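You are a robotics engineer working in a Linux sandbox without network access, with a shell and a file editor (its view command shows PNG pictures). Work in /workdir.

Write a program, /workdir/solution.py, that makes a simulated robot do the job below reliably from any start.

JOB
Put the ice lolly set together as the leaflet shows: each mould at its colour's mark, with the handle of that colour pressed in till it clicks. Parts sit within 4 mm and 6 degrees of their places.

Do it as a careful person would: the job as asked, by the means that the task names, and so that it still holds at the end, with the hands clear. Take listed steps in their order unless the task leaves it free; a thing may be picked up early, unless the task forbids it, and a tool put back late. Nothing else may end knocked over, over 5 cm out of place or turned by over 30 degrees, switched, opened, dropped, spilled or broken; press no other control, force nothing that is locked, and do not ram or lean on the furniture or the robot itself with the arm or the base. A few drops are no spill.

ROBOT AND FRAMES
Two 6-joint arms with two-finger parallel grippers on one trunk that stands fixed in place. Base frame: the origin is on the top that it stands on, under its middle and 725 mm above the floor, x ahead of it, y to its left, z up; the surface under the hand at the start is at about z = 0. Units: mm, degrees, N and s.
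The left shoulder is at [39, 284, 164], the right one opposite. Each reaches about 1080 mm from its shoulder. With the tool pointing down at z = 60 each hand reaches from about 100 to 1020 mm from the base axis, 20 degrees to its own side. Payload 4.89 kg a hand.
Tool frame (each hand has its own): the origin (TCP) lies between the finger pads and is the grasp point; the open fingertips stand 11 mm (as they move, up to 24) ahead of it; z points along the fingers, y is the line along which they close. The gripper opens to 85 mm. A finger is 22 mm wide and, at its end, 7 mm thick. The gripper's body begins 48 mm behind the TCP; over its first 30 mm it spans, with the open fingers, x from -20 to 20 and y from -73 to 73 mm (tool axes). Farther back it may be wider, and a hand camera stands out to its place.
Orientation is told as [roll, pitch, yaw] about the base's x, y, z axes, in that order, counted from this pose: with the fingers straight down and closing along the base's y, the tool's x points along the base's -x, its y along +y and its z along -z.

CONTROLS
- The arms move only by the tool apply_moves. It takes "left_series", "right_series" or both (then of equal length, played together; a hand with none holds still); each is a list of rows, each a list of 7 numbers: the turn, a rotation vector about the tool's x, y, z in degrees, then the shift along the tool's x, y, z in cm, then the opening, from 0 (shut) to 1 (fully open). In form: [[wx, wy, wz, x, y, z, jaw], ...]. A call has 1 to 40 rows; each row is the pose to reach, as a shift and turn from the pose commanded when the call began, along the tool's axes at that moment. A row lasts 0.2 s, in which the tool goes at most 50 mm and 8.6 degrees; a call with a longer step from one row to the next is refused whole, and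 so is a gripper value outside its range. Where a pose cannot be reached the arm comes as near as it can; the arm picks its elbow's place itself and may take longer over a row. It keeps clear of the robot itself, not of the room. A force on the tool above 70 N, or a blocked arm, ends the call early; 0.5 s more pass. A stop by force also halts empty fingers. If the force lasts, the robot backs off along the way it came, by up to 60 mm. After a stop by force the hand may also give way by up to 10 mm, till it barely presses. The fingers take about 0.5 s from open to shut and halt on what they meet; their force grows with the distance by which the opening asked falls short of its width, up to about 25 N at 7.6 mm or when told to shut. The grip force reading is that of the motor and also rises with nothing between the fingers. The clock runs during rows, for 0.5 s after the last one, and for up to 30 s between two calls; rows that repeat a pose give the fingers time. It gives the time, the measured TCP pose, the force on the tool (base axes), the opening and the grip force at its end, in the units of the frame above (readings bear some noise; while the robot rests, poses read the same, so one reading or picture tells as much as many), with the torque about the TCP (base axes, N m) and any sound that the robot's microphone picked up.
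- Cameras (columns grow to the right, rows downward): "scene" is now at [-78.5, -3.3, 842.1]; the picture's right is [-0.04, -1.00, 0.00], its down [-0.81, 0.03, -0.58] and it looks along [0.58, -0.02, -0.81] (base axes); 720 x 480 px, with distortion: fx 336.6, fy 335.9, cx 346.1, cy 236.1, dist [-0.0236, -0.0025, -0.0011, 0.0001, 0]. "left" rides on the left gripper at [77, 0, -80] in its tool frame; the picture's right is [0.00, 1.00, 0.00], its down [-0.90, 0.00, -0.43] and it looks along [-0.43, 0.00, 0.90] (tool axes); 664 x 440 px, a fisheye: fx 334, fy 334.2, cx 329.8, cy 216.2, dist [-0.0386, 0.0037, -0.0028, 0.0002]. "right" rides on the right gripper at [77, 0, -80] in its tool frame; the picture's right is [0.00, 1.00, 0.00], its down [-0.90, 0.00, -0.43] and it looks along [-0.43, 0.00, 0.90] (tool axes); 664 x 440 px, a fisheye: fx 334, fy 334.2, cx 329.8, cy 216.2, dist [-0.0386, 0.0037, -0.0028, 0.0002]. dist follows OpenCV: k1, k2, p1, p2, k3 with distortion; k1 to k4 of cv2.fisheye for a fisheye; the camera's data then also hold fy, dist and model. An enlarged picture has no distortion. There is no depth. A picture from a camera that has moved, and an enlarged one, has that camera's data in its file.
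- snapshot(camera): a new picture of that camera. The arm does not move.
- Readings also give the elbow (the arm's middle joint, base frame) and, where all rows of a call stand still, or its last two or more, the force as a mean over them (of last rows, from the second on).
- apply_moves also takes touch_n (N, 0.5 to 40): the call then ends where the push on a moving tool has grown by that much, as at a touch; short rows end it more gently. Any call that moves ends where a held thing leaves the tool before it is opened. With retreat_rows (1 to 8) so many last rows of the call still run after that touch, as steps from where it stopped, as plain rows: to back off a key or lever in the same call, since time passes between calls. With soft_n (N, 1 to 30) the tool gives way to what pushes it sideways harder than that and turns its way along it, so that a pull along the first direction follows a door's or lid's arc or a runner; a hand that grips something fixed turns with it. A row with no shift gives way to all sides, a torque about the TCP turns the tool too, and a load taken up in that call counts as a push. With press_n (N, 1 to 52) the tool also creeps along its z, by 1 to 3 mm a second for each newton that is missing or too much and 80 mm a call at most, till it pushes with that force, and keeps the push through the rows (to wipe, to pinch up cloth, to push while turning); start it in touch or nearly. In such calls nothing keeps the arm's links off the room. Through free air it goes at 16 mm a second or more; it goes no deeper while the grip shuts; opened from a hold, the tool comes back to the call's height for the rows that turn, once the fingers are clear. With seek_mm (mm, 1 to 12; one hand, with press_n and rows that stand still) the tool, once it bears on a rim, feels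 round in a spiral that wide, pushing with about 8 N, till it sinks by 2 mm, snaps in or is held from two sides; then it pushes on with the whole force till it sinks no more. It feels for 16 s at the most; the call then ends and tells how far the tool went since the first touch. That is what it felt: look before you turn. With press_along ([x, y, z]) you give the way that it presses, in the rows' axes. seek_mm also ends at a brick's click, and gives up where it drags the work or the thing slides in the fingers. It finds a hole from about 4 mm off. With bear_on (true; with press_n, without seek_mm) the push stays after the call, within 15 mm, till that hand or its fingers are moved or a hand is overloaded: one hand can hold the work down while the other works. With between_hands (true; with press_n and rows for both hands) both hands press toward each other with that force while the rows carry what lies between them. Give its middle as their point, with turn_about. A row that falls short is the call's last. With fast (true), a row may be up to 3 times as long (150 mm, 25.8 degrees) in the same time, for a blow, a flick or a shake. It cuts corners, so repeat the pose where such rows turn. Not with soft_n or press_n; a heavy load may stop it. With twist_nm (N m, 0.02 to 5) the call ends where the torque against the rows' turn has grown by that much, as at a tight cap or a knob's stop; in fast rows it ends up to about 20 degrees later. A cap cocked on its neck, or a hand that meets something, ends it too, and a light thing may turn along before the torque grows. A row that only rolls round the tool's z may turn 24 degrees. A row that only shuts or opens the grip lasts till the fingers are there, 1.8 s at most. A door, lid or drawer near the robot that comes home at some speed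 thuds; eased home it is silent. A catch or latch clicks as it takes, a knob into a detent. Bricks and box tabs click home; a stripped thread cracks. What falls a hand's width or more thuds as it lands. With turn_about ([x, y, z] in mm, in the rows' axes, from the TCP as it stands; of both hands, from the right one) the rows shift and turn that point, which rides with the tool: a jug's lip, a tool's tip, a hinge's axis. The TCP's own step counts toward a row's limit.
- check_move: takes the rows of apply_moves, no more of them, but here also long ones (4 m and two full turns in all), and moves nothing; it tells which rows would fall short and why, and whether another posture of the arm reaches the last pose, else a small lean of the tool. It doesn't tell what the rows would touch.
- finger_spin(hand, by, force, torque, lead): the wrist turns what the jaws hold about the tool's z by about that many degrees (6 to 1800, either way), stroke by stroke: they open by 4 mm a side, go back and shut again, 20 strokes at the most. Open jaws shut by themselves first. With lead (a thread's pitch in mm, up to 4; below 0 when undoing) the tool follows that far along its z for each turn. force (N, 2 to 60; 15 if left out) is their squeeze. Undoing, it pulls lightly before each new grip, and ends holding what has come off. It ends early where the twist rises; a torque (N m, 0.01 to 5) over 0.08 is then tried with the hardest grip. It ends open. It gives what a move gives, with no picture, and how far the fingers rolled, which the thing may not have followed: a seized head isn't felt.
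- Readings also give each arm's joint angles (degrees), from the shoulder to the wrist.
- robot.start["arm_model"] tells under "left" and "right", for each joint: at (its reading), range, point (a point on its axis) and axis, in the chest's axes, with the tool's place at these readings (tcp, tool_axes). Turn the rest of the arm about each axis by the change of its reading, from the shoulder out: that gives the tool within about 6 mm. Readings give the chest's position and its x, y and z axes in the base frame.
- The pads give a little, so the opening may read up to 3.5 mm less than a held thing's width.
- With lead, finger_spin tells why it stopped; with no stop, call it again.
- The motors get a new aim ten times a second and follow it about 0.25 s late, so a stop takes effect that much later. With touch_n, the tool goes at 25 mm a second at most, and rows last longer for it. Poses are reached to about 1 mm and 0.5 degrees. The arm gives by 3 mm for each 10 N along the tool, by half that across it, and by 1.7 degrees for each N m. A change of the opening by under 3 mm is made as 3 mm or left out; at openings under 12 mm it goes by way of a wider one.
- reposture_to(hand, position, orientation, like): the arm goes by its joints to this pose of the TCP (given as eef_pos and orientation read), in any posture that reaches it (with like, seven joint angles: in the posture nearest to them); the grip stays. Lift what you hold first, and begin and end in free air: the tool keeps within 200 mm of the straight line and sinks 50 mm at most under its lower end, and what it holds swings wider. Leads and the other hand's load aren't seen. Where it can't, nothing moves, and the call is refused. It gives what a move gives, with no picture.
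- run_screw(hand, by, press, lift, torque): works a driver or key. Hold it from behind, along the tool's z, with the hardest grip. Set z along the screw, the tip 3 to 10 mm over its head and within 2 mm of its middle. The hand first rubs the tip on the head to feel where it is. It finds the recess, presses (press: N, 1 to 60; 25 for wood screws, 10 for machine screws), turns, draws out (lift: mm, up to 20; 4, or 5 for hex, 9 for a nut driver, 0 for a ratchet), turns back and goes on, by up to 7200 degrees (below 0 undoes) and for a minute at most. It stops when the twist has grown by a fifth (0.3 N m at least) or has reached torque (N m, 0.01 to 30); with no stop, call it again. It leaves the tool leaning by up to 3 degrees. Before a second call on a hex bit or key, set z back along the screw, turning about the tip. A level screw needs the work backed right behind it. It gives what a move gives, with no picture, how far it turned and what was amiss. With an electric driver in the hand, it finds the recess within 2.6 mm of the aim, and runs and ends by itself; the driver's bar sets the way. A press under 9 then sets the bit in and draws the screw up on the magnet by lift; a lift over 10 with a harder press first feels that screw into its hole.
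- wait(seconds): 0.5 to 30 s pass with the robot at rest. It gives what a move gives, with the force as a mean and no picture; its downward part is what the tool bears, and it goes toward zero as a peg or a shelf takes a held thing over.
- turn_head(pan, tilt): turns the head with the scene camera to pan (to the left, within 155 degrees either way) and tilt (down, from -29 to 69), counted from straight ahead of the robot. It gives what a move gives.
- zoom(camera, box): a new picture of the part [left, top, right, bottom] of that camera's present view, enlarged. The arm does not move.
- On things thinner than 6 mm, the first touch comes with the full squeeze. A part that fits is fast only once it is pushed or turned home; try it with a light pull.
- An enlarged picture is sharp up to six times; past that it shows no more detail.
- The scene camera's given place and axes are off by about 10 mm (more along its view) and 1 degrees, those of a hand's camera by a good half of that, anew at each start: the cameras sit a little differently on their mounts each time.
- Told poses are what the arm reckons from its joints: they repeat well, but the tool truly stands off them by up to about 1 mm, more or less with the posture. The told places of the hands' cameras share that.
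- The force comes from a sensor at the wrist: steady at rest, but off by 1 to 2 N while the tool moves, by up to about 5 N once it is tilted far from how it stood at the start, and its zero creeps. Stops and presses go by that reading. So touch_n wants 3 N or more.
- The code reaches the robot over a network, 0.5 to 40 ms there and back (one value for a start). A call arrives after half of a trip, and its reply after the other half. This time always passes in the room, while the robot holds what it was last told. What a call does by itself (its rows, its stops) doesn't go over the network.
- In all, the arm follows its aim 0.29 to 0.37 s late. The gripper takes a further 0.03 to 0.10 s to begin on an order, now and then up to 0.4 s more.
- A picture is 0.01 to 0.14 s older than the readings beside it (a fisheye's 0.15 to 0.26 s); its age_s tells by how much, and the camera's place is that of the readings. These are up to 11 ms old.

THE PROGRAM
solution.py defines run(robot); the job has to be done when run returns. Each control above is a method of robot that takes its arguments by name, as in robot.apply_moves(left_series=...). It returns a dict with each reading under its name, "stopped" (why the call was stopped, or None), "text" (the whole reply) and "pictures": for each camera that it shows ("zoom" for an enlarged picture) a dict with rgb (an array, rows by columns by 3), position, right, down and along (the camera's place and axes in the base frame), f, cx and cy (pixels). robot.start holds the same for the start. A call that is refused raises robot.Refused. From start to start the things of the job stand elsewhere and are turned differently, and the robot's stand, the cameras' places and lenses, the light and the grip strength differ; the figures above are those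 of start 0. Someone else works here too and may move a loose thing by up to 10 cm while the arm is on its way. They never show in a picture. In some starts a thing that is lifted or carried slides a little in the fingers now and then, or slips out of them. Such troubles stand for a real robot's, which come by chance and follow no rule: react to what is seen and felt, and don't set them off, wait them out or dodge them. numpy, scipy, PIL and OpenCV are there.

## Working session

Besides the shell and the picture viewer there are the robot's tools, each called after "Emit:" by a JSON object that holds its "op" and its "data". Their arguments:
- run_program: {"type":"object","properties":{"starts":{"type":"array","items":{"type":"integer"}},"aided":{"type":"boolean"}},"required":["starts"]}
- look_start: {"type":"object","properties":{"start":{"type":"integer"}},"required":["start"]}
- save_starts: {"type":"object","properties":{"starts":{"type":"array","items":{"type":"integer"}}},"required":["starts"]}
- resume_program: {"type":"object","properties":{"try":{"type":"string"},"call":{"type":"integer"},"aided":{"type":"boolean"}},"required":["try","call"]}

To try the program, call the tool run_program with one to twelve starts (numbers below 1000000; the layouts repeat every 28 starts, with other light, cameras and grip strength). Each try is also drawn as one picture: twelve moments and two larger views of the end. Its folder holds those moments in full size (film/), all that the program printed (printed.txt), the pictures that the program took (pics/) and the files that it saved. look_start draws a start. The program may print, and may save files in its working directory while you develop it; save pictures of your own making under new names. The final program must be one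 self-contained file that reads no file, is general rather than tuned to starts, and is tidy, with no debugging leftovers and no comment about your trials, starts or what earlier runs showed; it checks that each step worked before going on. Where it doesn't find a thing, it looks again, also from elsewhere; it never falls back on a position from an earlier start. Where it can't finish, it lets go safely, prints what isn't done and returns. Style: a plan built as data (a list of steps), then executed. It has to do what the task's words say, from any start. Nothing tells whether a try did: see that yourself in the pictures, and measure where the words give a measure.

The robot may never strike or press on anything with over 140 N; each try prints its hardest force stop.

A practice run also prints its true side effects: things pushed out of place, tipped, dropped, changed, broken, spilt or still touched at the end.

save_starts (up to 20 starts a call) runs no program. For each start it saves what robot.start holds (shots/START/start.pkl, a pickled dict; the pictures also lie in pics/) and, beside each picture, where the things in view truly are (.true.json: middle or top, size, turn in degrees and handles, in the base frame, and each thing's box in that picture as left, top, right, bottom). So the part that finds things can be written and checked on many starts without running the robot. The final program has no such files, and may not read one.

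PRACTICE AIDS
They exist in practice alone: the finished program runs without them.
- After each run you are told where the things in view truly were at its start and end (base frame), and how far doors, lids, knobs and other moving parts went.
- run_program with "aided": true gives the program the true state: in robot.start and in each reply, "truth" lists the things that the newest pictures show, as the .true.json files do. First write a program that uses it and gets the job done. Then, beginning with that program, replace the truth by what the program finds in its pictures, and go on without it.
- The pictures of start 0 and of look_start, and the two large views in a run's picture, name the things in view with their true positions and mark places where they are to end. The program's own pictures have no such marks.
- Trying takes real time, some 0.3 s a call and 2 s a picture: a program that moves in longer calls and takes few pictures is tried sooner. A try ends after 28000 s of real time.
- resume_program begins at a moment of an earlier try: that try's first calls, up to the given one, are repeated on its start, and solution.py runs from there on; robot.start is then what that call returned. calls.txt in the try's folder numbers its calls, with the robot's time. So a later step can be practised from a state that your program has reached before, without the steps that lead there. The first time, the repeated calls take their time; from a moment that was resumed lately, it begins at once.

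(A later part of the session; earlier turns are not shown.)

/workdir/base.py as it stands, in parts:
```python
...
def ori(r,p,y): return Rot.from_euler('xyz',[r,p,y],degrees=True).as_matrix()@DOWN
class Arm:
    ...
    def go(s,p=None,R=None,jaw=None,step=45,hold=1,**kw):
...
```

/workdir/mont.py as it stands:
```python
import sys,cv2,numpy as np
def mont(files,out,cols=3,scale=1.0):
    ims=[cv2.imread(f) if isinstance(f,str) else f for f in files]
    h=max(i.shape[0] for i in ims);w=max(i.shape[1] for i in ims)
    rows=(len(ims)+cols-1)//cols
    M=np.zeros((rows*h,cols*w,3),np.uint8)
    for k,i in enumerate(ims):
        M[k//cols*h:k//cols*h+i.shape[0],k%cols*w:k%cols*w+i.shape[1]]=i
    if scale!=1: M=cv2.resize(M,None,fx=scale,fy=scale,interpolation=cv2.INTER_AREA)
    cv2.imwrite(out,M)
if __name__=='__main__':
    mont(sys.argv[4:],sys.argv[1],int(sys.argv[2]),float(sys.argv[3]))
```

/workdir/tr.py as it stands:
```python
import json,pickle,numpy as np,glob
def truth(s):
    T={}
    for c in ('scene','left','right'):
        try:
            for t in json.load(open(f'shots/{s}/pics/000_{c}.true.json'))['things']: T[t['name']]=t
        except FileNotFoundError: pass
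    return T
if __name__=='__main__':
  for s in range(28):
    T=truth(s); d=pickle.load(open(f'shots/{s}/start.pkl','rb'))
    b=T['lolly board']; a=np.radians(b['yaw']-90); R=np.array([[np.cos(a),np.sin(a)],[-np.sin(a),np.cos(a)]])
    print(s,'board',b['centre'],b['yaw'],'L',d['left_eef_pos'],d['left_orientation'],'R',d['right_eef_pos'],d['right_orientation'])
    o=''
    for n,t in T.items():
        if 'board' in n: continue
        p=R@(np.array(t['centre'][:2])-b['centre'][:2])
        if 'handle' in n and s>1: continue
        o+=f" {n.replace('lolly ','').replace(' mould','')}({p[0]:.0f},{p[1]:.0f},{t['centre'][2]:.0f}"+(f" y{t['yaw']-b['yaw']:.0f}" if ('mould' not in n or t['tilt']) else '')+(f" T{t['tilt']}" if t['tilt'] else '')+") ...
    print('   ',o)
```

View /workdir/m.png

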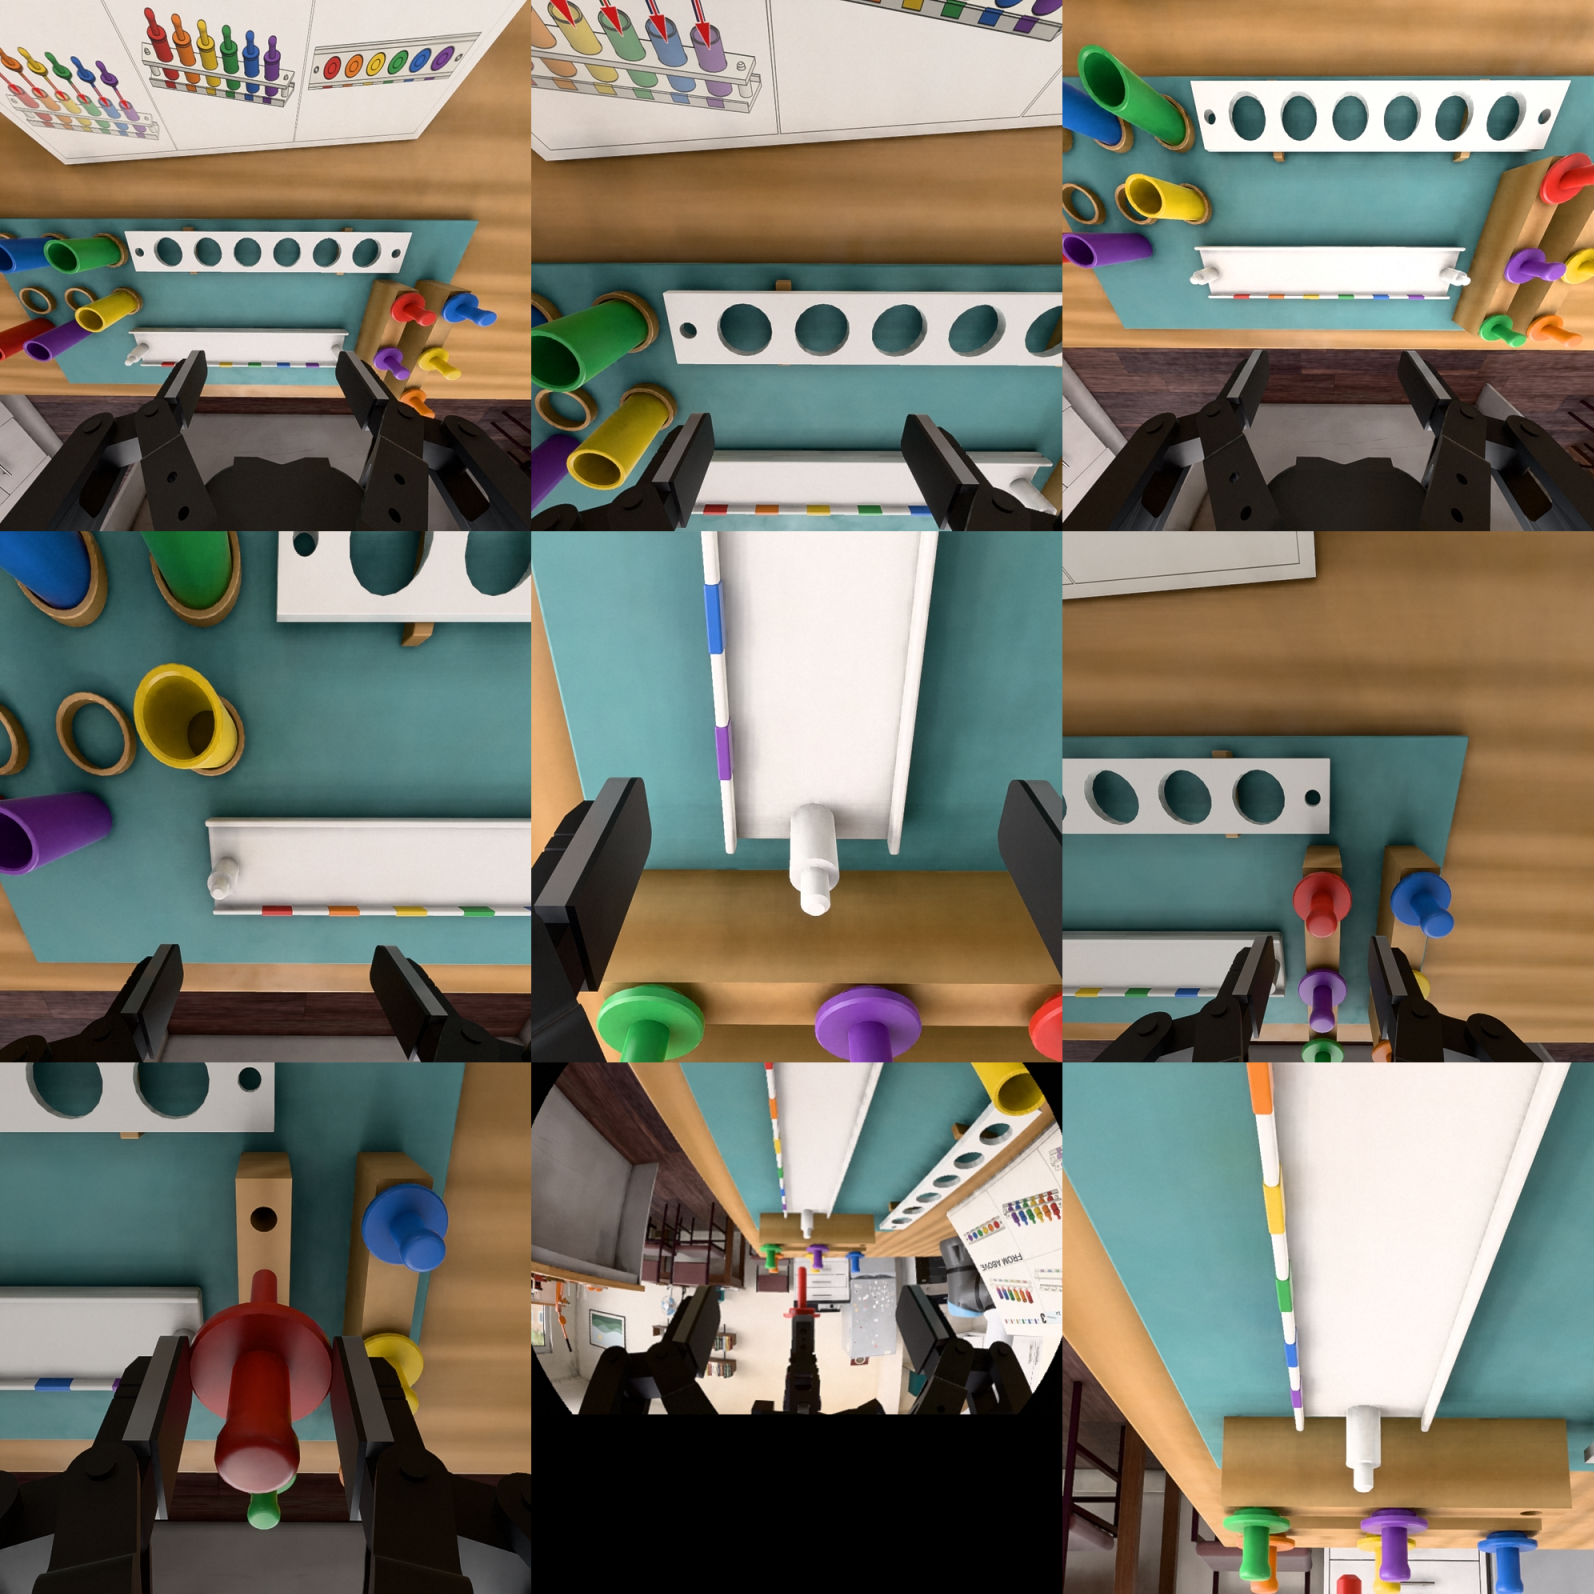

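```bash
cd /workdir; cat base.py > solution.py; cat >> solution.py <<'E'
def run(robot):
    L=Arm(robot,'left'); R=Arm(robot,'right'); out=[]; L.jaw=0
    def z(a,box=None):
        r=robot.zoom(camera=a.side,box=box) if box else robot.snapshot(camera=a.side)
        out.append(dict(pic=list(r['pictures'].values())[0],side=a.side,pos=a.pos,rot=a.rot,truth=r.get('truth'),box=box,L=(L.pos,L.rot)))
    L.go([560,60,230],ori(0,0,0))
    R.go([560,-60,180],ori(0,-64,90)); z(R,[130,60,530,440]); z(R,[230,140,430,340])
    R.go([560,-180,180],ori(0,-64,90)); z(R)
    L.go([560,60,160],ori(0,0,0)); z(R,[180,140,480,440])
    L.go([560,60,160],ori(0,0,-90)); z(R,[180,140,480,440])
    pickle.dump(out,open('out.pkl','wb'))
E
tail -4 runs/004_start0/calls.txt
```

```text
34 40.2 s apply_moves
35 44.0 s apply_moves
36 44.0 s snapshot
37 44.0 s zoom
```

Emit:
{"op": "resume_program", "data": {"try": "004_start0", "call": 35, "aided": true}}

```text
start 0: the program ran to its end; ended at 53 s after 10 calls; force stops 0; side effects: lolly handle red is still touched; picture: runs/005_start0/film.png
truly, at the start (base frame, mm): lolly frame middle [390.0, 10.0, 30.0], turned 90.0 degrees; red lolly mould middle [514.0, -368.0, 48.0], turned -30.0 degrees; orange lolly mould middle [367.0, -383.0, 48.0], turned 2.0 degrees; yellow lolly mould middle [465.0, -210.0, 48.0], turned 90.0 degrees; green lolly mould middle [390.0, -210.0, 48.0], turned 90.0 degrees; blue lolly mould middle [390.0, -280.0, 48.0], turned 90.0 degrees; purple lolly mould middle [514.0, -302.0, 48.0], turned 13.0 degrees; red lolly handle middle [450.0, 185.0, 64.0], turned 90.0 degrees; orange lolly handle middle [610.0, 250.0, 64.0], turned 90.0 degrees; yellow lolly handle middle [530.0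, 250.0, 64.0], turned 90.0 degrees; green lolly handle middle [610.0, 185.0, 64.0], turned 90.0 degrees; blue lolly handle middle [450.0, 250.0, 64.0], turned 90.0 degrees; purple lolly handle middle [530.0, 185.0, 64.0], turned 90.0 degrees; lolly board middle [500.0, -50.0, 33.0], turned 90.0 degrees; lolly stand middle [550.0, -35.0, 39.0], turned 90.0 degrees; lolly leaflet middle [183.0, -34.0, 133.0], turned 93.0 degrees
truly, at the end (base frame, mm): lolly frame middle [390.0, 10.0, 30.0], turned 90.0 degrees; red lolly mould middle [514.0, -368.0, 48.0], turned -30.0 degrees; orange lolly mould middle [367.0, -383.0, 48.0], turned 2.0 degrees; yellow lolly mould middle [465.0, -210.0, 48.0], turned 90.0 degrees; green lolly mould middle [390.0, -210.0, 48.0], turned 90.0 degrees; blue lolly mould middle [390.0, -280.0, 48.0], turned 90.0 degrees; purple lolly mould middle [514.0, -302.0, 48.0], turned 13.0 degrees; red lolly handle middle [560.0, 59.0, 128.0], turned 0.0 degrees; orange lolly handle middle [610.0, 250.0, 64.0], turned 90.0 degrees; yellow lolly handle middle [530.0, 250.0, 64.0], turned 90.0 degrees; green lolly handle middle [610.0, 185.0, 64.0], turned 90.0 degrees; blue lolly handle middle [450.0, 250.0, 64.0], turned 90.0 degrees; purple lolly handle middle [530.0, 185.0, 64.0], turned 90.0 degrees; lolly stand middle [550.0, -35.0, 39.0], turned 90.0 degrees; lolly board middle [500.0, -50.0, 33.0], turned 90.0 degrees; lolly leaflet middle [191.0, -37.0, 133.0], turned 95.0 degrees
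left go [560.  60. 230.] -> [559.6  59.8 230.2] [0.0, 0.0, -0.1] F [ 0.   0.  -0.9] T [0.0, -0.01, -0.01] w 38.7 24.7 None t 45.2 []
right go [560. -60. 180.] -> [559.4 -59.8 178.8] [0.3, -63.7, 89.7] F [-0.5 -3.9 -1.1] T [0.39, -0.03, -0.11] w 85.2 0.2 None t 46.7 []
right go [ 560. -180.  180.] -> [ 559.2 -180.4  179.6] [0.1, -63.8, 89.8] F [-1.1 -2.9 -1. ] T [0.31, -0.07, -0.19] w 85.2 0.0 None t 48.3 []
left go [560.  60. 160.] -> [559.6  59.8 160.4] [0.0, -0.1, -0.1] F [-0.3  0.4 -0.4] T [-0.04, -0.05, 0.0] w 38.7 24.6 None t 49.5 []
left go [560.  60. 160.] -> [559.8  59.9 159.9] [0.0, -0.1, -89.9] F [-0.2  0.5 -0.1] T [-0.06, -0.03, 0.02] w 38.7 24.9 None t 52.9 []
```

```bash
cd /workdir; ls runs/005_start0/pics/*.png | xargs -n1 basename | tr '\n' ' '; F=($(ls runs/005_start0/pics/*.png | tail -n 5)); python3 mont.py m.png 3 1 ${F[@]}
```

```text
046_zoom.png 047_zoom.png 049_right.png 052_zoom.png 054_zoom.png 
```

View /workdir/m.png

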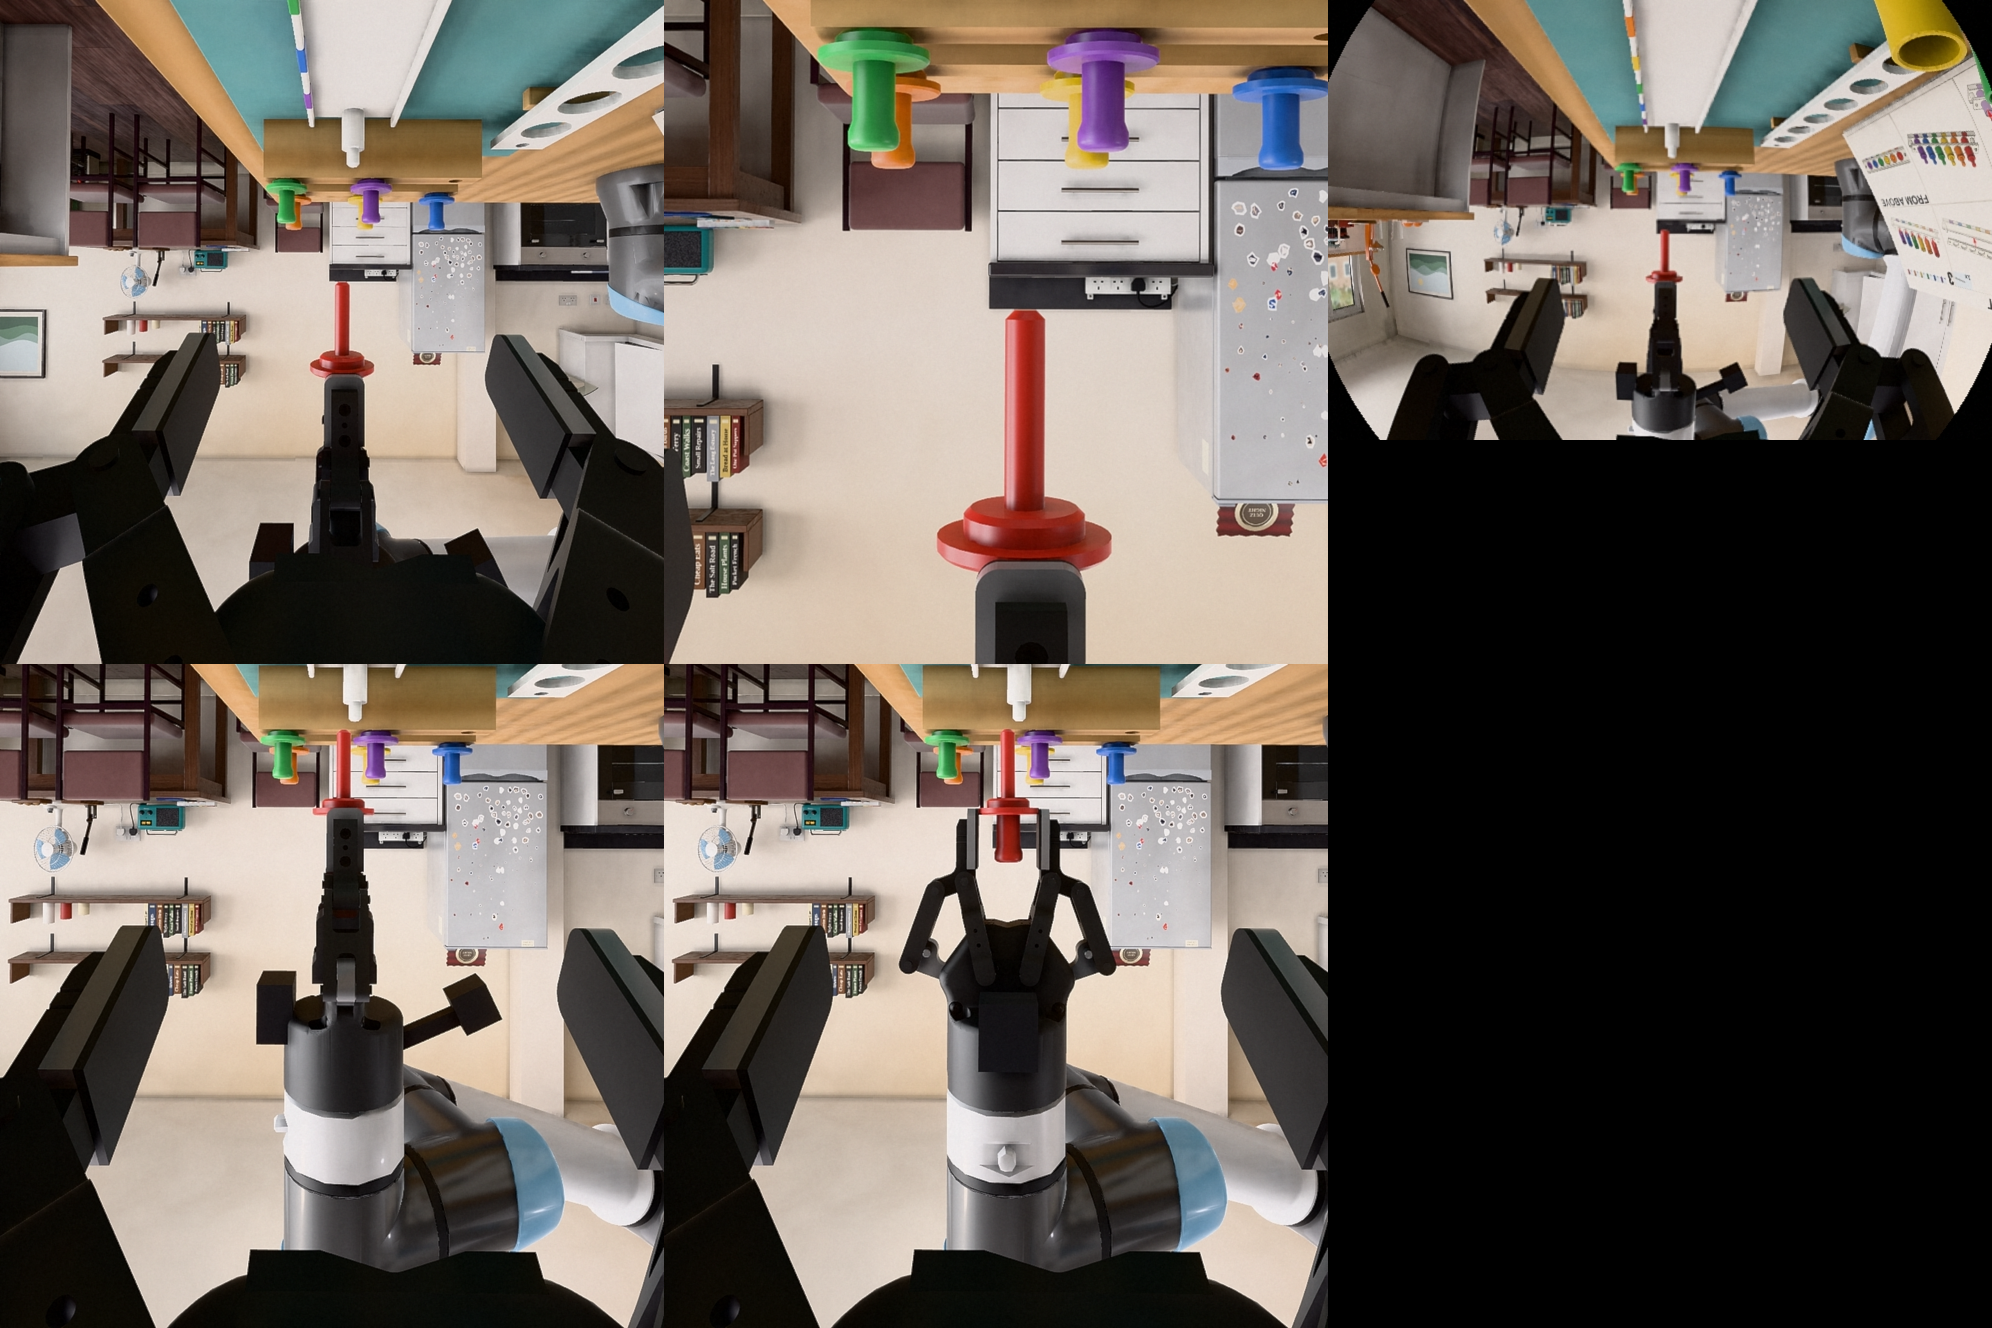

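```bash
cd /workdir; cat > kin.py <<'E'
import numpy as np
from base import ori
from tr import truth
def links(side,p,R):
    s=1 if side=='left' else -1
    B=np.array([60,420*s,164.]); z=R[:,2]; W=p-242*z
    d=W-B; r=np.hypot(*d[:2]); a=np.arctan2(d[1],d[0])+s*np.arcsin(134/r)
    e=np.array([np.cos(a),np.sin(a),0]); l=np.array([-e[1],e[0],0]); n=-s*l
    w=np.cross(z,l); w/=np.linalg.norm(w)
    W1=W-100*w; x=(W1-B)@e; h=W1[2]-164; D=np.hypot(x,h)
    al=np.arctan2(h,x)+np.arccos((425**2+D*D-392**2)/(2*425*D))
    E=B+425*(np.cos(al)*e+np.array([0,0,np.sin(al)]))
    q3=180-np.degrees(np.arccos((425**2+392**2-D*D)/(2*425*392)))
    return dict(q=(-s*np.degrees(a),90-np.degrees(al),q3),caps=[(B+138*n,E+138*n,55),(B,B+150*n,60),(E+7*n,W1-127*n,50),(W1-170*n,W1,45),(W1-50*w,W,45),(W-55*z,p-60*z,45),(p-85*z,p-90*z+85*R[:,0],20)])
def leaf(c,yaw):
    a=np.radians(yaw-90); u=np.array([np.cos(a),np.sin(a),0]); v=np.array([-u[1],u[0],0])
    t,s=np.meshgrid(np.linspace(0,1,31),np.linspace(-210,210,43)); t=t.ravel()[:,None]; s=s.ravel()[:,None]
    return np.array([c[0],c[1],0])+(96.5-140*t)*u+s*v+265*t*np.array([0,0,1])
def clear(caps,P):
    o=[]
    for a,b,r in caps:
        t=np.clip((P-a)@(b-a)/((b-a)@(b-a)),0,1); o.append(np.linalg.norm(P-a-t[:,None]*(b-a),axis=1).min()-r)
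    return np.array(o)
if __name__=='__main__':
    np.set_printoptions(precision=0,suppress=True,linewidth=200)
    k=links('right',np.array([470.2,-58.8,256.8]),ori(-1.1,75.7,-.6)); print(k['q'],clear(k['caps'],leaf([199,-26],97)),clear(k['caps'],leaf([183,-34],93)))
    k=links('right',np.array([560,-60,179.]),ori(0,-64,90)); print(k['q'],clear(k['caps'],leaf([191,-37],95)),clear(k['caps'],leaf([183,-34],93)))
    k=links('right',np.array([560,-180,179.]),ori(0,-64,90)); print(k['q'],clear(k['caps'],leaf([191,-37],95)),clear(k['caps'],leaf([183,-34],93)))
    for p,o in [([560,100,135],(0,0,0)),([550,70,100],(0,0,0)),([410,90,130],(0,0,0)),([470,10,170],(0,20,0)),([560,-150,170],(0,-50,90))]:
        k=links('right',np.array(p,float),ori(*o)); print(k['q'],clear(k['caps'],leaf([183,-34],93)))
    for p,o in [([560,60,160],(0,0,0)),([560,60,230],(0,0,0))]:
        k=links('left',np.array(p,float),ori(*o)); print(k['q'],clear(k['caps'],leaf([183,-34],93)))
    for s in range(28):
        T=truth(s)
        if 'lolly leaflet' not in T: continue
        b=T['lolly stand']; a=np.radians(b['yaw']-90); Rz=np.array([[np.cos(a),-np.sin(a),0],[np.sin(a),np.cos(a),0],[0,0,1]]); c=np.array([*b['centre'][:2],0])-Rz@[50,15,0]
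        P=leaf(T['lolly leaflet']['centre'],T['lolly leaflet']['yaw'])
        o=[]
        for side,q in [('right',(50,145,80)),('right',(50,15,80)),('right',(50,-115,80)),('right',(-110,60,40)),('right',(-110,-160,80)),('right',(-130,-390,70)),('right',(10,-390,70)),('left',(-110,60,40)),('left',(50,-115,100)),('left',(-50,300,100))]:
            k=links(side,c+Rz@q,ori(0,0,b['yaw']-90)); cl=clear(k['caps'],P); o.append(f"{cl.min():4.0f}/{cl.argmin()}")
        print(s,b['yaw'],*o,np.array(k['q']))
E
python3 kin.py
```

```text
(np.float64(18.976411260763697), np.float64(47.20929609107721), np.float64(48.58472527446554)) [-11. 140. 214. 481. 458. 282. 331.] [-32. 113. 234. 500. 477. 300. 350.]
(np.float64(0.970795966559017), np.float64(18.379599787836185), np.float64(118.40977111152046)) [ 23.  85. 227. 225. 181. 285. 275.] [ 11.  72. 239. 239. 194. 295. 287.]
(np.float64(-12.953550275080481), np.float64(12.405060596886088), np.float64(117.64431077405189)) [ 11.  54. 265. 281. 250. 276. 278.] [  3.  42. 274. 295. 264. 289. 291.]
(np.float64(35.418257690482015), np.float64(34.620386147570166), np.float64(75.79627324599254)) [ 44. 141. 219. 310. 273. 300. 264.]
(np.float64(33.850360548231414), np.float64(32.92512750232112), np.float64(84.20173101835022)) [ 45. 138. 219. 282. 244. 273. 237.]
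(np.float64(43.027608786210365), np.float64(21.95417147755184), np.float64(96.40191577400184)) [ 97. 149. 200. 182. 149. 165. 129.]
(np.float64(29.285441877734158), np.float64(24.036078862251102), np.float64(84.47958354106484)) [ 58. 132. 243. 322. 293. 249. 239.]
(np.float64(-5.716548320558478), np.float64(11.209852492675694), np.float64(117.20119977955454)) [ 13.  57. 258. 274. 233. 293. 296.]
(np.float64(23.19216534741561), np.float64(19.847847676302223), np.float64(94.52278896802824)) [ 77. 133. 278. 315. 276. 310. 274.]
(np.float64(23.19216534741561), np.float64(16.69568298350889), np.float64(87.94549021568217)) [ 84. 133. 295. 349. 312. 342. 306.]
0 90.0   39/0   44/0   37/0   65/6   64/4    7/0    3/0   65/6   34/0   81/0 [  5.  -0. 129.]
1 135.0   68/0   46/0   18/0   39/4   23/0  -27/0  -33/0   50/6  222/6  150/6 [ 46. -24. 147.]
4 90.0   72/0   81/0   74/0   55/6   32/4   37/0   28/0   55/6   45/0   96/0 [  5.  -0. 129.]
5 135.0   91/0   68/0   39/0   19/4   44/0  -12/0  -18/0   31/6  218/6  188/6 [ 46. -24. 147.]
6 90.0   39/0   26/0    2/0   52/6   20/0  -53/0  -50/0   52/6  -10/0  126/6 [ 24.  10. 117.]
7 135.0   90/0   67/0   37/0   20/4   43/0  -16/0  -22/0   32/6  224/6  239/6 [ 46. -24. 147.]
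8 90.0   57/0   61/0   52/0   43/6   47/4   12/0   -0/0   43/6   94/0  160/0 [  5.  -0. 129.]
9 90.0    8/0    9/0   -1/0   52/0   27/0   -4/1   -8/1   77/6   22/0   94/0 [ 12.   3. 126.]
10 90.0   72/0   66/0   47/0   22/6   36/4  -16/0  -18/0   22/6   62/0  125/6 [ 18.   7. 122.]
11 90.0   56/0   58/0   48/0   21/6   48/4    6/0   -7/0   21/6  105/0  161/4 [  5.  -0. 129.]
13 135.0   94/0   63/0   27/0   30/3   20/3  -37/0  -46/0   48/6  211/6  235/6 [ 46.  -7. 135.]
14 90.0   17/0   18/0    7/0   60/0   44/0  -34/0  -48/0   77/6   70/0  127/0 [  5.  -0. 129.]
15 90.0   31/0   33/0   23/0   66/6   61/0  -18/0  -31/0   66/6  100/0  165/0 [  5.  -0. 129.]
17 135.0   87/0   65/0   37/0   21/4   28/3   -9/0  -15/0   33/6  207/6  168/6 [ 46. -24. 147.]
18 135.0   93/0   72/0   45/0   14/4   14/3    4/0   -3/0   25/6  188/6  176/6 [ 46. -24. 147.]
19 135.0   70/0   47/0   17/0   39/4   22/0  -35/0  -40/0   50/6  240/6  156/6 [ 46. -24. 147.]
20 90.0   35/0   37/0   26/0   54/6   64/0  -15/0  -28/0   54/6  112/0  181/0 [  5.  -0. 129.]
21 135.0   70/0   42/0   11/0   36/4   12/0  -31/0  -40/0   45/6  232/6  101/6 [ 46.  -7. 135.]
23 90.0   50/0   44/0   26/0   56/6   51/0   -7/0   -5/0   56/6    0/0  109/0 [ 18.   7. 122.]
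24 135.0   80/0   57/0   28/0   29/4   34/0  -20/0  -26/0   41/6  221/6  140/6 [ 46. -24. 147.]
25 90.0   31/0   23/0    3/0   56/6   29/0  -20/0  -20/0   56/6   19/0  127/6 [ 18.   7. 122.]
26 90.0   24/0   14/0   -7/0   45/6   18/0  -52/0  -51/0   45/6   49/0  118/6 [ 18.   7. 122.]
27 135.0   93/0   72/0   44/0   15/4   34/3   -2/0   -9/0   27/6  202/6  126/6 [ 46. -24. 147.]
```

```bash
cd /workdir; python3 -c "
import pickle,cv2
for s in range(28):
    d=pickle.load(open(f'shots/{s}/start.pkl','rb')); print(s,d['left_joint angles'],d['right_joint angles'],d['head pan, tilt'],d['pictures']['scene']['position'],d['pictures']['scene']['f'],d['pictures']['left']['f'],d['pictures']['right']['f'],d['arm_model']['right']['point'][0]) if s in (0,1,2,5,6,7,9,12,13,14,21,26) else 0
d=pickle.load(open('shots/6/start.pkl','rb')); print(d['arm_model']['right'],d['right_elbow'])
i=cv2.imread('shots/6/pics/000_scene.png'); cv2.imwrite('m.png',cv2.resize(i[:,200:],None,fx=2,fy=2,interpolation=cv2.INTER_CUBIC))
"
```

```text
0 [8.7, -0.2, 0.0, 100.9, 100.8, 90.0, 8.6] [0.8, -7.9, 0.0, 107.3, 99.4, 90.0, 0.8] [-2.3, 54.3] [-78.5  -3.3 842.1] 336.6 334.0 334.0 [60.0, -420.0, 0.0]
1 [10.0, 0.8, 0.0, 97.8, 98.6, 90.0, 9.9] [13.6, -9.9, 0.0, 103.5, 93.6, 90.0, 13.7] [5.0, 60.9] [-87.3   6.4 833.4] 324.0 334.0 334.0 [60.0, -420.0, 0.0]
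2 [-0.9, 4.3, 0.0, 92.5, 96.8, 90.1, -0.8] [-1.0, 10.0, 0.0, 79.3, 89.3, 90.0, -0.9] [-4.8, 54.2] [-78.6  -6.8 842.3] 386.0 334.0 334.0 [60.0, -420.0, 0.0]
5 [11.7, 2.9, 0.0, 97.5, 100.4, 90.0, 11.7] [16.6, -22.0, 0.0, 121.5, 99.3, 89.8, 16.8] [-3.5, 60.2] [-86.2  -4.5 834.3] 357.1 334.0 334.0 [60.0, -420.0, 0.0]
6 [27.6, 19.7, 0.0, 70.0, 89.7, 90.0, 27.7] [166.7, -75.6, 0.0, 93.0, 17.3, 90.0, 166.6] [-13.0, 51.5] [-77.2 -19.1 846.3] 336.0 334.0 334.0 [60.0, -420.0, 0.0]
7 [4.5, 13.1, 0.0, 88.9, 101.9, 90.0, 4.7] [10.1, 1.0, 0.0, 97.5, 98.5, 90.0, 10.2] [0.6, 60.4] [-86.3   0.9 834. ] 386.7 334.0 334.0 [60.0, -420.0, 0.0]
9 [9.5, 8.6, 0.0, 89.8, 98.5, 89.9, 9.6] [4.6, -19.4, 0.0, 107.3, 87.9, 90.0, 4.7] [-9.7, 55.2] [-80.6 -13.5 841. ] 313.3 334.0 334.0 [60.0, -420.0, 0.0]
12 [12.1, 2.5, 0.0, 87.2, 89.7, 90.0, 12.1] [-4.1, 11.6, 0.0, 88.4, 100.0, 90.0, -4.2] [-20.3, 52.6] [-81.5 -29.  844.8] 384.6 334.0 334.0 [60.0, -420.0, 0.0]
13 [21.1, 12.3, 0.0, 82.1, 94.4, 90.0, 21.1] [-1.4, -10.7, 0.0, 99.6, 88.9, 90.0, -1.5] [-11.8, 57.0] [-83.4 -16.1 838.5] 356.5 334.0 334.0 [60.0, -420.0, 0.0]
14 [3.1, 3.5, 0.0, 98.4, 101.8, 90.0, 3.1] [9.2, 0.5, 0.0, 100.6, 101.1, 90.0, 9.2] [-18.9, 62.4] [-92.9 -23.1 831.5] 390.3 334.0 334.0 [60.0, -420.0, 0.0]
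21 [22.1, 13.4, 0.0, 79.7, 93.0, 90.0, 22.1] [-1.5, -25.4, 0.0, 112.2, 86.8, 90.0, -1.5] [-11.3, 56.8] [-83.1 -15.3 838.7] 387.4 334.0 334.0 [60.0, -420.0, 0.0]
26 [13.9, 19.5, 0.0, 79.3, 98.9, 90.0, 14.0] [8.0, -33.4, 0.0, 126.0, 92.5, 90.0, 8.0] [-16.9, 50.7] [-77.8 -25.  847.5] 396.6 334.0 334.0 [60.0, -420.0, 0.0]
{'at': [166.66, -75.65, 0.0, 92.95, 17.27, 90.03, 166.65], 'range': [[-170.0, 170.0], [-95.0, 112.0], [0.0, 0.0], [2.0, 164.0], [-66.0, 273.0], [-170.0, 170.0], [-175.0, 175.0]], 'point': [[60.0, -420.0, 0.0], [28.2, -554.3, 0.0], [28.2, -554.3, 0.0], [459.0, -521.8, 105.4], [345.5, -494.9, 479.7], [316.2, -618.5, 479.7], [219.0, -595.4, 379.6]], 'axis': [[0.0, 0.0, 1.0], [-0.2307, -0.973, 0.0], [0.0, 0.0, 0.0], [-0.2307, -0.973, 0.0], [0.2307, 0.973, 0.0], [0.973, -0.2307, 0.0007], [0.0008, 0.0004, -1.0]], 'slides': [False, False, False, False, False, False, False], 'tcp': [219.1, -595.3, 237.5], 'tool_axes': [[-1.0, -0.0002, -0.0008], [-0.0002, 1.0, 0.0004], [0.0008, 0.0004, -1.0]]} [459.1, -522.0, 269.0]
```

View /workdir/m.png

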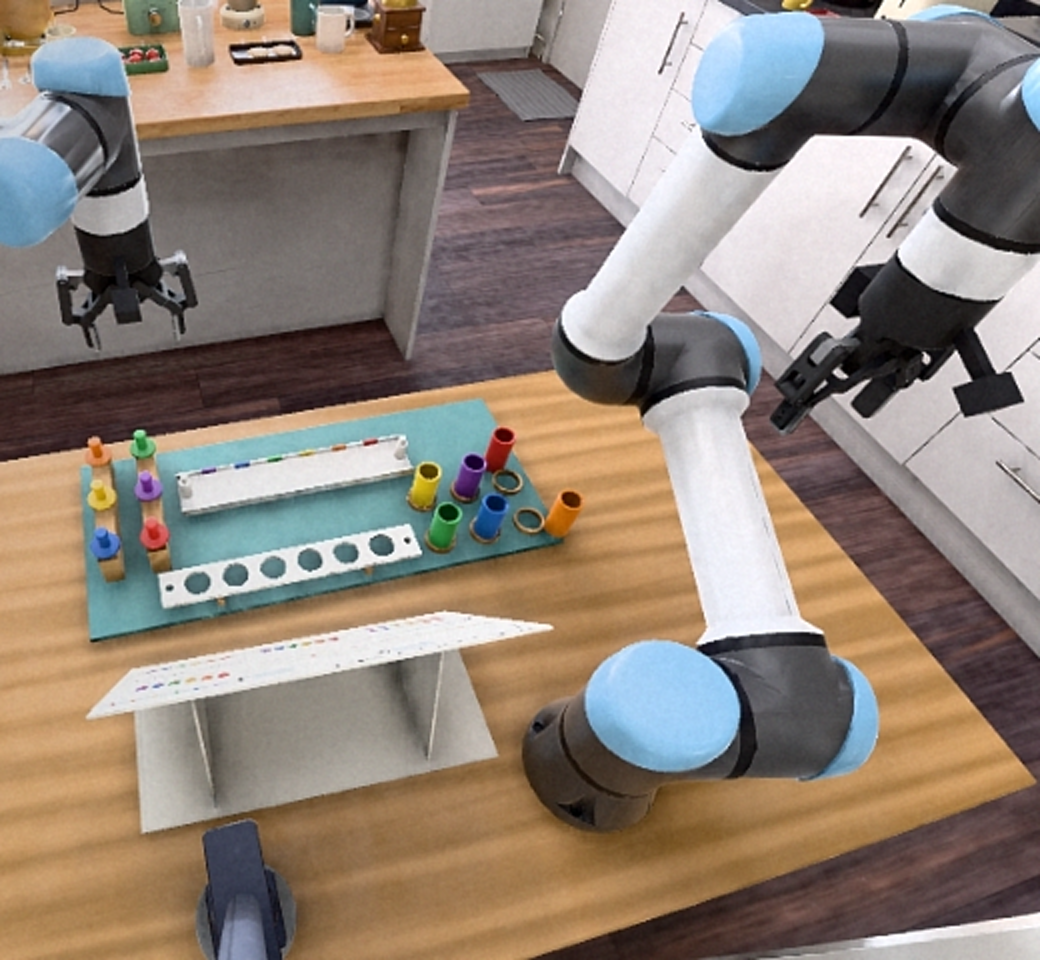

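Emit:
{"op": "save_starts", "data": {"starts": [34,62,90,118,28,29,41,42,54,49,51,53,37,38,30,31,40,44,50,82]}}

```text
shots/34: start.pkl, pics/000_scene.true.json, pics/000_right.true.json, pics/000_left.true.json
shots/62: start.pkl, pics/000_scene.true.json, pics/000_right.true.json, pics/000_left.true.json
shots/90: start.pkl, pics/000_scene.true.json, pics/000_right.true.json, pics/000_left.true.json
shots/118: start.pkl, pics/000_scene.true.json, pics/000_right.true.json, pics/000_left.true.json
shots/28: start.pkl, pics/000_scene.true.json, pics/000_right.true.json, pics/000_left.true.json
shots/29: start.pkl, pics/000_scene.true.json, pics/000_right.true.json, pics/000_left.true.json
shots/41: start.pkl, pics/000_scene.true.json, pics/000_right.true.json, pics/000_left.true.json
shots/42: start.pkl, pics/000_scene.true.json, pics/000_right.true.json, pics/000_left.true.json
shots/54: start.pkl, pics/000_scene.true.json, pics/000_right.true.json, pics/000_left.true.json
shots/49: start.pkl, pics/000_scene.true.json, pics/000_right.true.json, pics/000_left.true.json
shots/51: start.pkl, pics/000_scene.true.json, pics/000_right.true.json, pics/000_left.true.json
shots/53: start.pkl, pics/000_scene.true.json, pics/000_right.true.json, pics/000_left.true.json
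shots/37: start.pkl, pics/000_scene.true.json, pics/000_right.true.json, pics/000_left.true.json
shots/38: start.pkl, pics/000_scene.true.json, pics/000_right.true.json, pics/000_left.true.json
shots/30: start.pkl, pics/000_scene.true.json, pics/000_right.true.json, pics/000_left.true.json
shots/31: start.pkl, pics/000_scene.true.json, pics/000_right.true.json, pics/000_left.true.json
shots/40: start.pkl, pics/000_scene.true.json, pics/000_right.true.json, pics/000_left.true.json
shots/44: start.pkl, pics/000_scene.true.json, pics/000_right.true.json, pics/000_left.true.json
shots/50: start.pkl, pics/000_scene.true.json, pics/000_right.true.json, pics/000_left.true.json
shots/82: start.pkl, pics/000_scene.true.json, pics/000_right.true.json, pics/000_left.true.json
```

```bash
cd /workdir; python3 -c "
import pickle,cv2
from tr import truth
for s in [6,34,62,90,118,0,28,1,29,13,41,14,42,26,54,82,2,30,3,31,12,40,16,44,22,50]:
    d=pickle.load(open(f'shots/{s}/start.pkl','rb')); T=truth(s); g=lambda n:(T[n]['centre'],T[n]['yaw']) if n in T else None
    print(s,d['right_joint angles'],d['right_eef_pos'],d['pictures']['scene']['f'],d['pictures']['right']['cx'],g('lolly leaflet'),g('red lolly mould'))
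"; python3 mont.py m.png 3 0.8 shots/{34,62,90,118,28,29}/pics/000_scene.png
```

```text
6 [166.7, -75.6, 0.0, 93.0, 17.3, 90.0, 166.6] [219.2, -595.2, 401.5] 336.0 329.8 ([197.0, -115.0, 133.0], 88.0) ([504.0, -495.0, 48.0], -46.0)
34 [166.1, -79.3, 0.0, 97.9, 18.8, 90.1, 166.1] [214.1, -595.8, 372.4] 357.1 329.8 None ([504.0, -495.0, 48.0], -46.0)
62 [167.2, -82.1, 0.0, 100.1, 17.9, 90.1, 167.2] [225.9, -594.8, 353.0] 334.4 329.8 ([197.0, -115.0, 133.0], 88.0) ([504.0, -495.0, 48.0], -46.0)
90 [-0.7, -24.7, 0.0, 114.2, 89.5, 90.0, -0.7] [376.2, -289.6, 311.6] 317.2 329.8 ([197.0, -115.0, 133.0], 88.0) ([504.0, -495.0, 48.0], -46.0)
118 [166.2, -80.6, 0.0, 99.6, 18.9, 90.0, 166.3] [214.8, -595.9, 361.5] 369.5 329.8 None ([504.0, -495.0, 48.0], -46.0)
0 [0.8, -7.9, 0.0, 107.3, 99.4, 90.0, 0.8] [486.5, -279.8, 278.8] 336.6 329.8 ([183.0, -34.0, 133.0], 93.0) ([514.0, -368.0, 48.0], -30.0)
28 [5.2, -4.4, 0.0, 97.7, 93.3, 90.0, 5.2] [504.9, -244.9, 323.4] 397.1 329.8 ([183.0, -34.0, 133.0], 93.0) ([514.0, -368.0, 48.0], -30.0)
1 [13.6, -9.9, 0.0, 103.5, 93.6, 90.0, 13.7] [435.0, -191.4, 316.3] 324.0 329.8 ([169.0, -243.0, 133.0], 134.0) ([679.0, -313.0, 17.0], -136.0)
29 [12.1, -11.5, 0.0, 98.5, 86.9, 89.8, 12.1] [429.0, -203.2, 359.2] 379.5 329.8 ([169.0, -243.0, 133.0], 134.0) ([679.0, -313.0, 17.0], -136.0)
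13 [-1.4, -10.7, 0.0, 99.6, 88.9, 90.0, -1.5] [476.2, -296.5, 347.1] 356.5 329.8 ([335.0, -396.0, 133.0], 137.0) ([709.0, -370.0, 36.0], 69.0)
41 [-3.2, -11.3, 0.0, 112.5, 101.3, 90.0, -3.2] [468.3, -308.7, 262.0] 363.1 329.8 ([335.0, -396.0, 133.0], 137.0) ([709.0, -370.0, 36.0], 69.0)
14 [9.2, 0.5, 0.0, 100.6, 101.1, 90.0, 9.2] [520.3, -209.5, 271.5] 390.3 329.8 ([168.0, -92.0, 133.0], 90.0) ([443.0, -441.0, 17.0], 0.0)
42 [4.5, -4.9, 0.0, 99.9, 95.0, 90.0, 4.5] [502.2, -250.4, 311.4] 373.4 329.8 ([168.0, -92.0, 133.0], 90.0) ([443.0, -441.0, 17.0], 0.0)
26 [8.0, -33.4, 0.0, 126.0, 92.5, 90.0, 8.0] [296.2, -251.1, 259.2] 396.6 329.8 ([198.0, -118.0, 133.0], 81.0) ([480.0, -513.0, 36.0], -37.0)
54 [7.2, -33.6, 0.0, 113.9, 80.5, 89.7, 7.1] [293.1, -254.0, 342.0] 314.4 329.8 ([198.0, -118.0, 133.0], 81.0) ([480.0, -513.0, 36.0], -37.0)
82 [6.3, -16.7, 0.0, 118.1, 101.4, 90.0, 6.2] [405.1, -247.0, 251.5] 341.1 329.8 ([198.0, -118.0, 133.0], 81.0) ([480.0, -513.0, 36.0], -37.0)
2 [-1.0, 10.0, 0.0, 79.3, 89.3, 90.0, -0.9] [627.6, -295.8, 345.4] 386.0 329.8 None ([486.0, -440.0, 36.0], -80.0)
30 [10.0, 5.7, 0.0, 86.3, 92.0, 90.0, 9.9] [562.7, -195.4, 331.2] 401.6 329.8 ([197.0, -128.0, 133.0], 95.0) ([486.0, -440.0, 36.0], -80.0)
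3 [4.1, 8.1, 0.0, 80.6, 88.6, 90.0, 4.1] [600.6, -247.1, 351.8] 354.4 329.8 None ([415.0, -416.0, 36.0], -42.0)
31 [8.2, -1.0, 0.0, 99.3, 98.2, 90.1, 8.2] [516.2, -219.1, 290.4] 345.2 329.8 ([194.0, -50.0, 133.0], 94.0) ([415.0, -416.0, 36.0], -42.0)
12 [-4.1, 11.6, 0.0, 88.4, 100.0, 90.0, -4.2] [639.6, -327.2, 269.7] 384.6 329.8 None ([413.0, -428.0, 36.0], -119.0)
40 [3.7, -5.8, 0.0, 98.5, 92.8, 90.0, 3.8] [499.3, -257.2, 326.1] 325.8 329.8 ([194.0, -43.0, 133.0], 100.0) ([413.0, -428.0, 36.0], -119.0)
16 [-0.8, -10.2, 0.0, 100.8, 90.7, 90.0, -0.9] [478.7, -292.0, 336.2] 357.6 329.8 None ([427.0, -462.0, 36.0], -2.0)
44 [-9.0, 4.5, 0.0, 90.2, 94.7, 90.0, -9.0] [598.3, -369.7, 313.3] 330.2 329.8 None ([427.0, -462.0, 36.0], -2.0)
22 [4.8, 12.1, 0.0, 80.3, 92.4, 90.0, 4.7] [627.1, -237.7, 321.2] 362.7 329.8 None ([480.0, -429.0, 36.0], -131.0)
50 [10.0, 0.5, 0.0, 95.7, 96.2, 90.1, 9.9] [522.6, -203.0, 304.7] 345.6 329.8 ([212.0, -22.0, 133.0], 84.0) ([480.0, -429.0, 36.0], -131.0)
```

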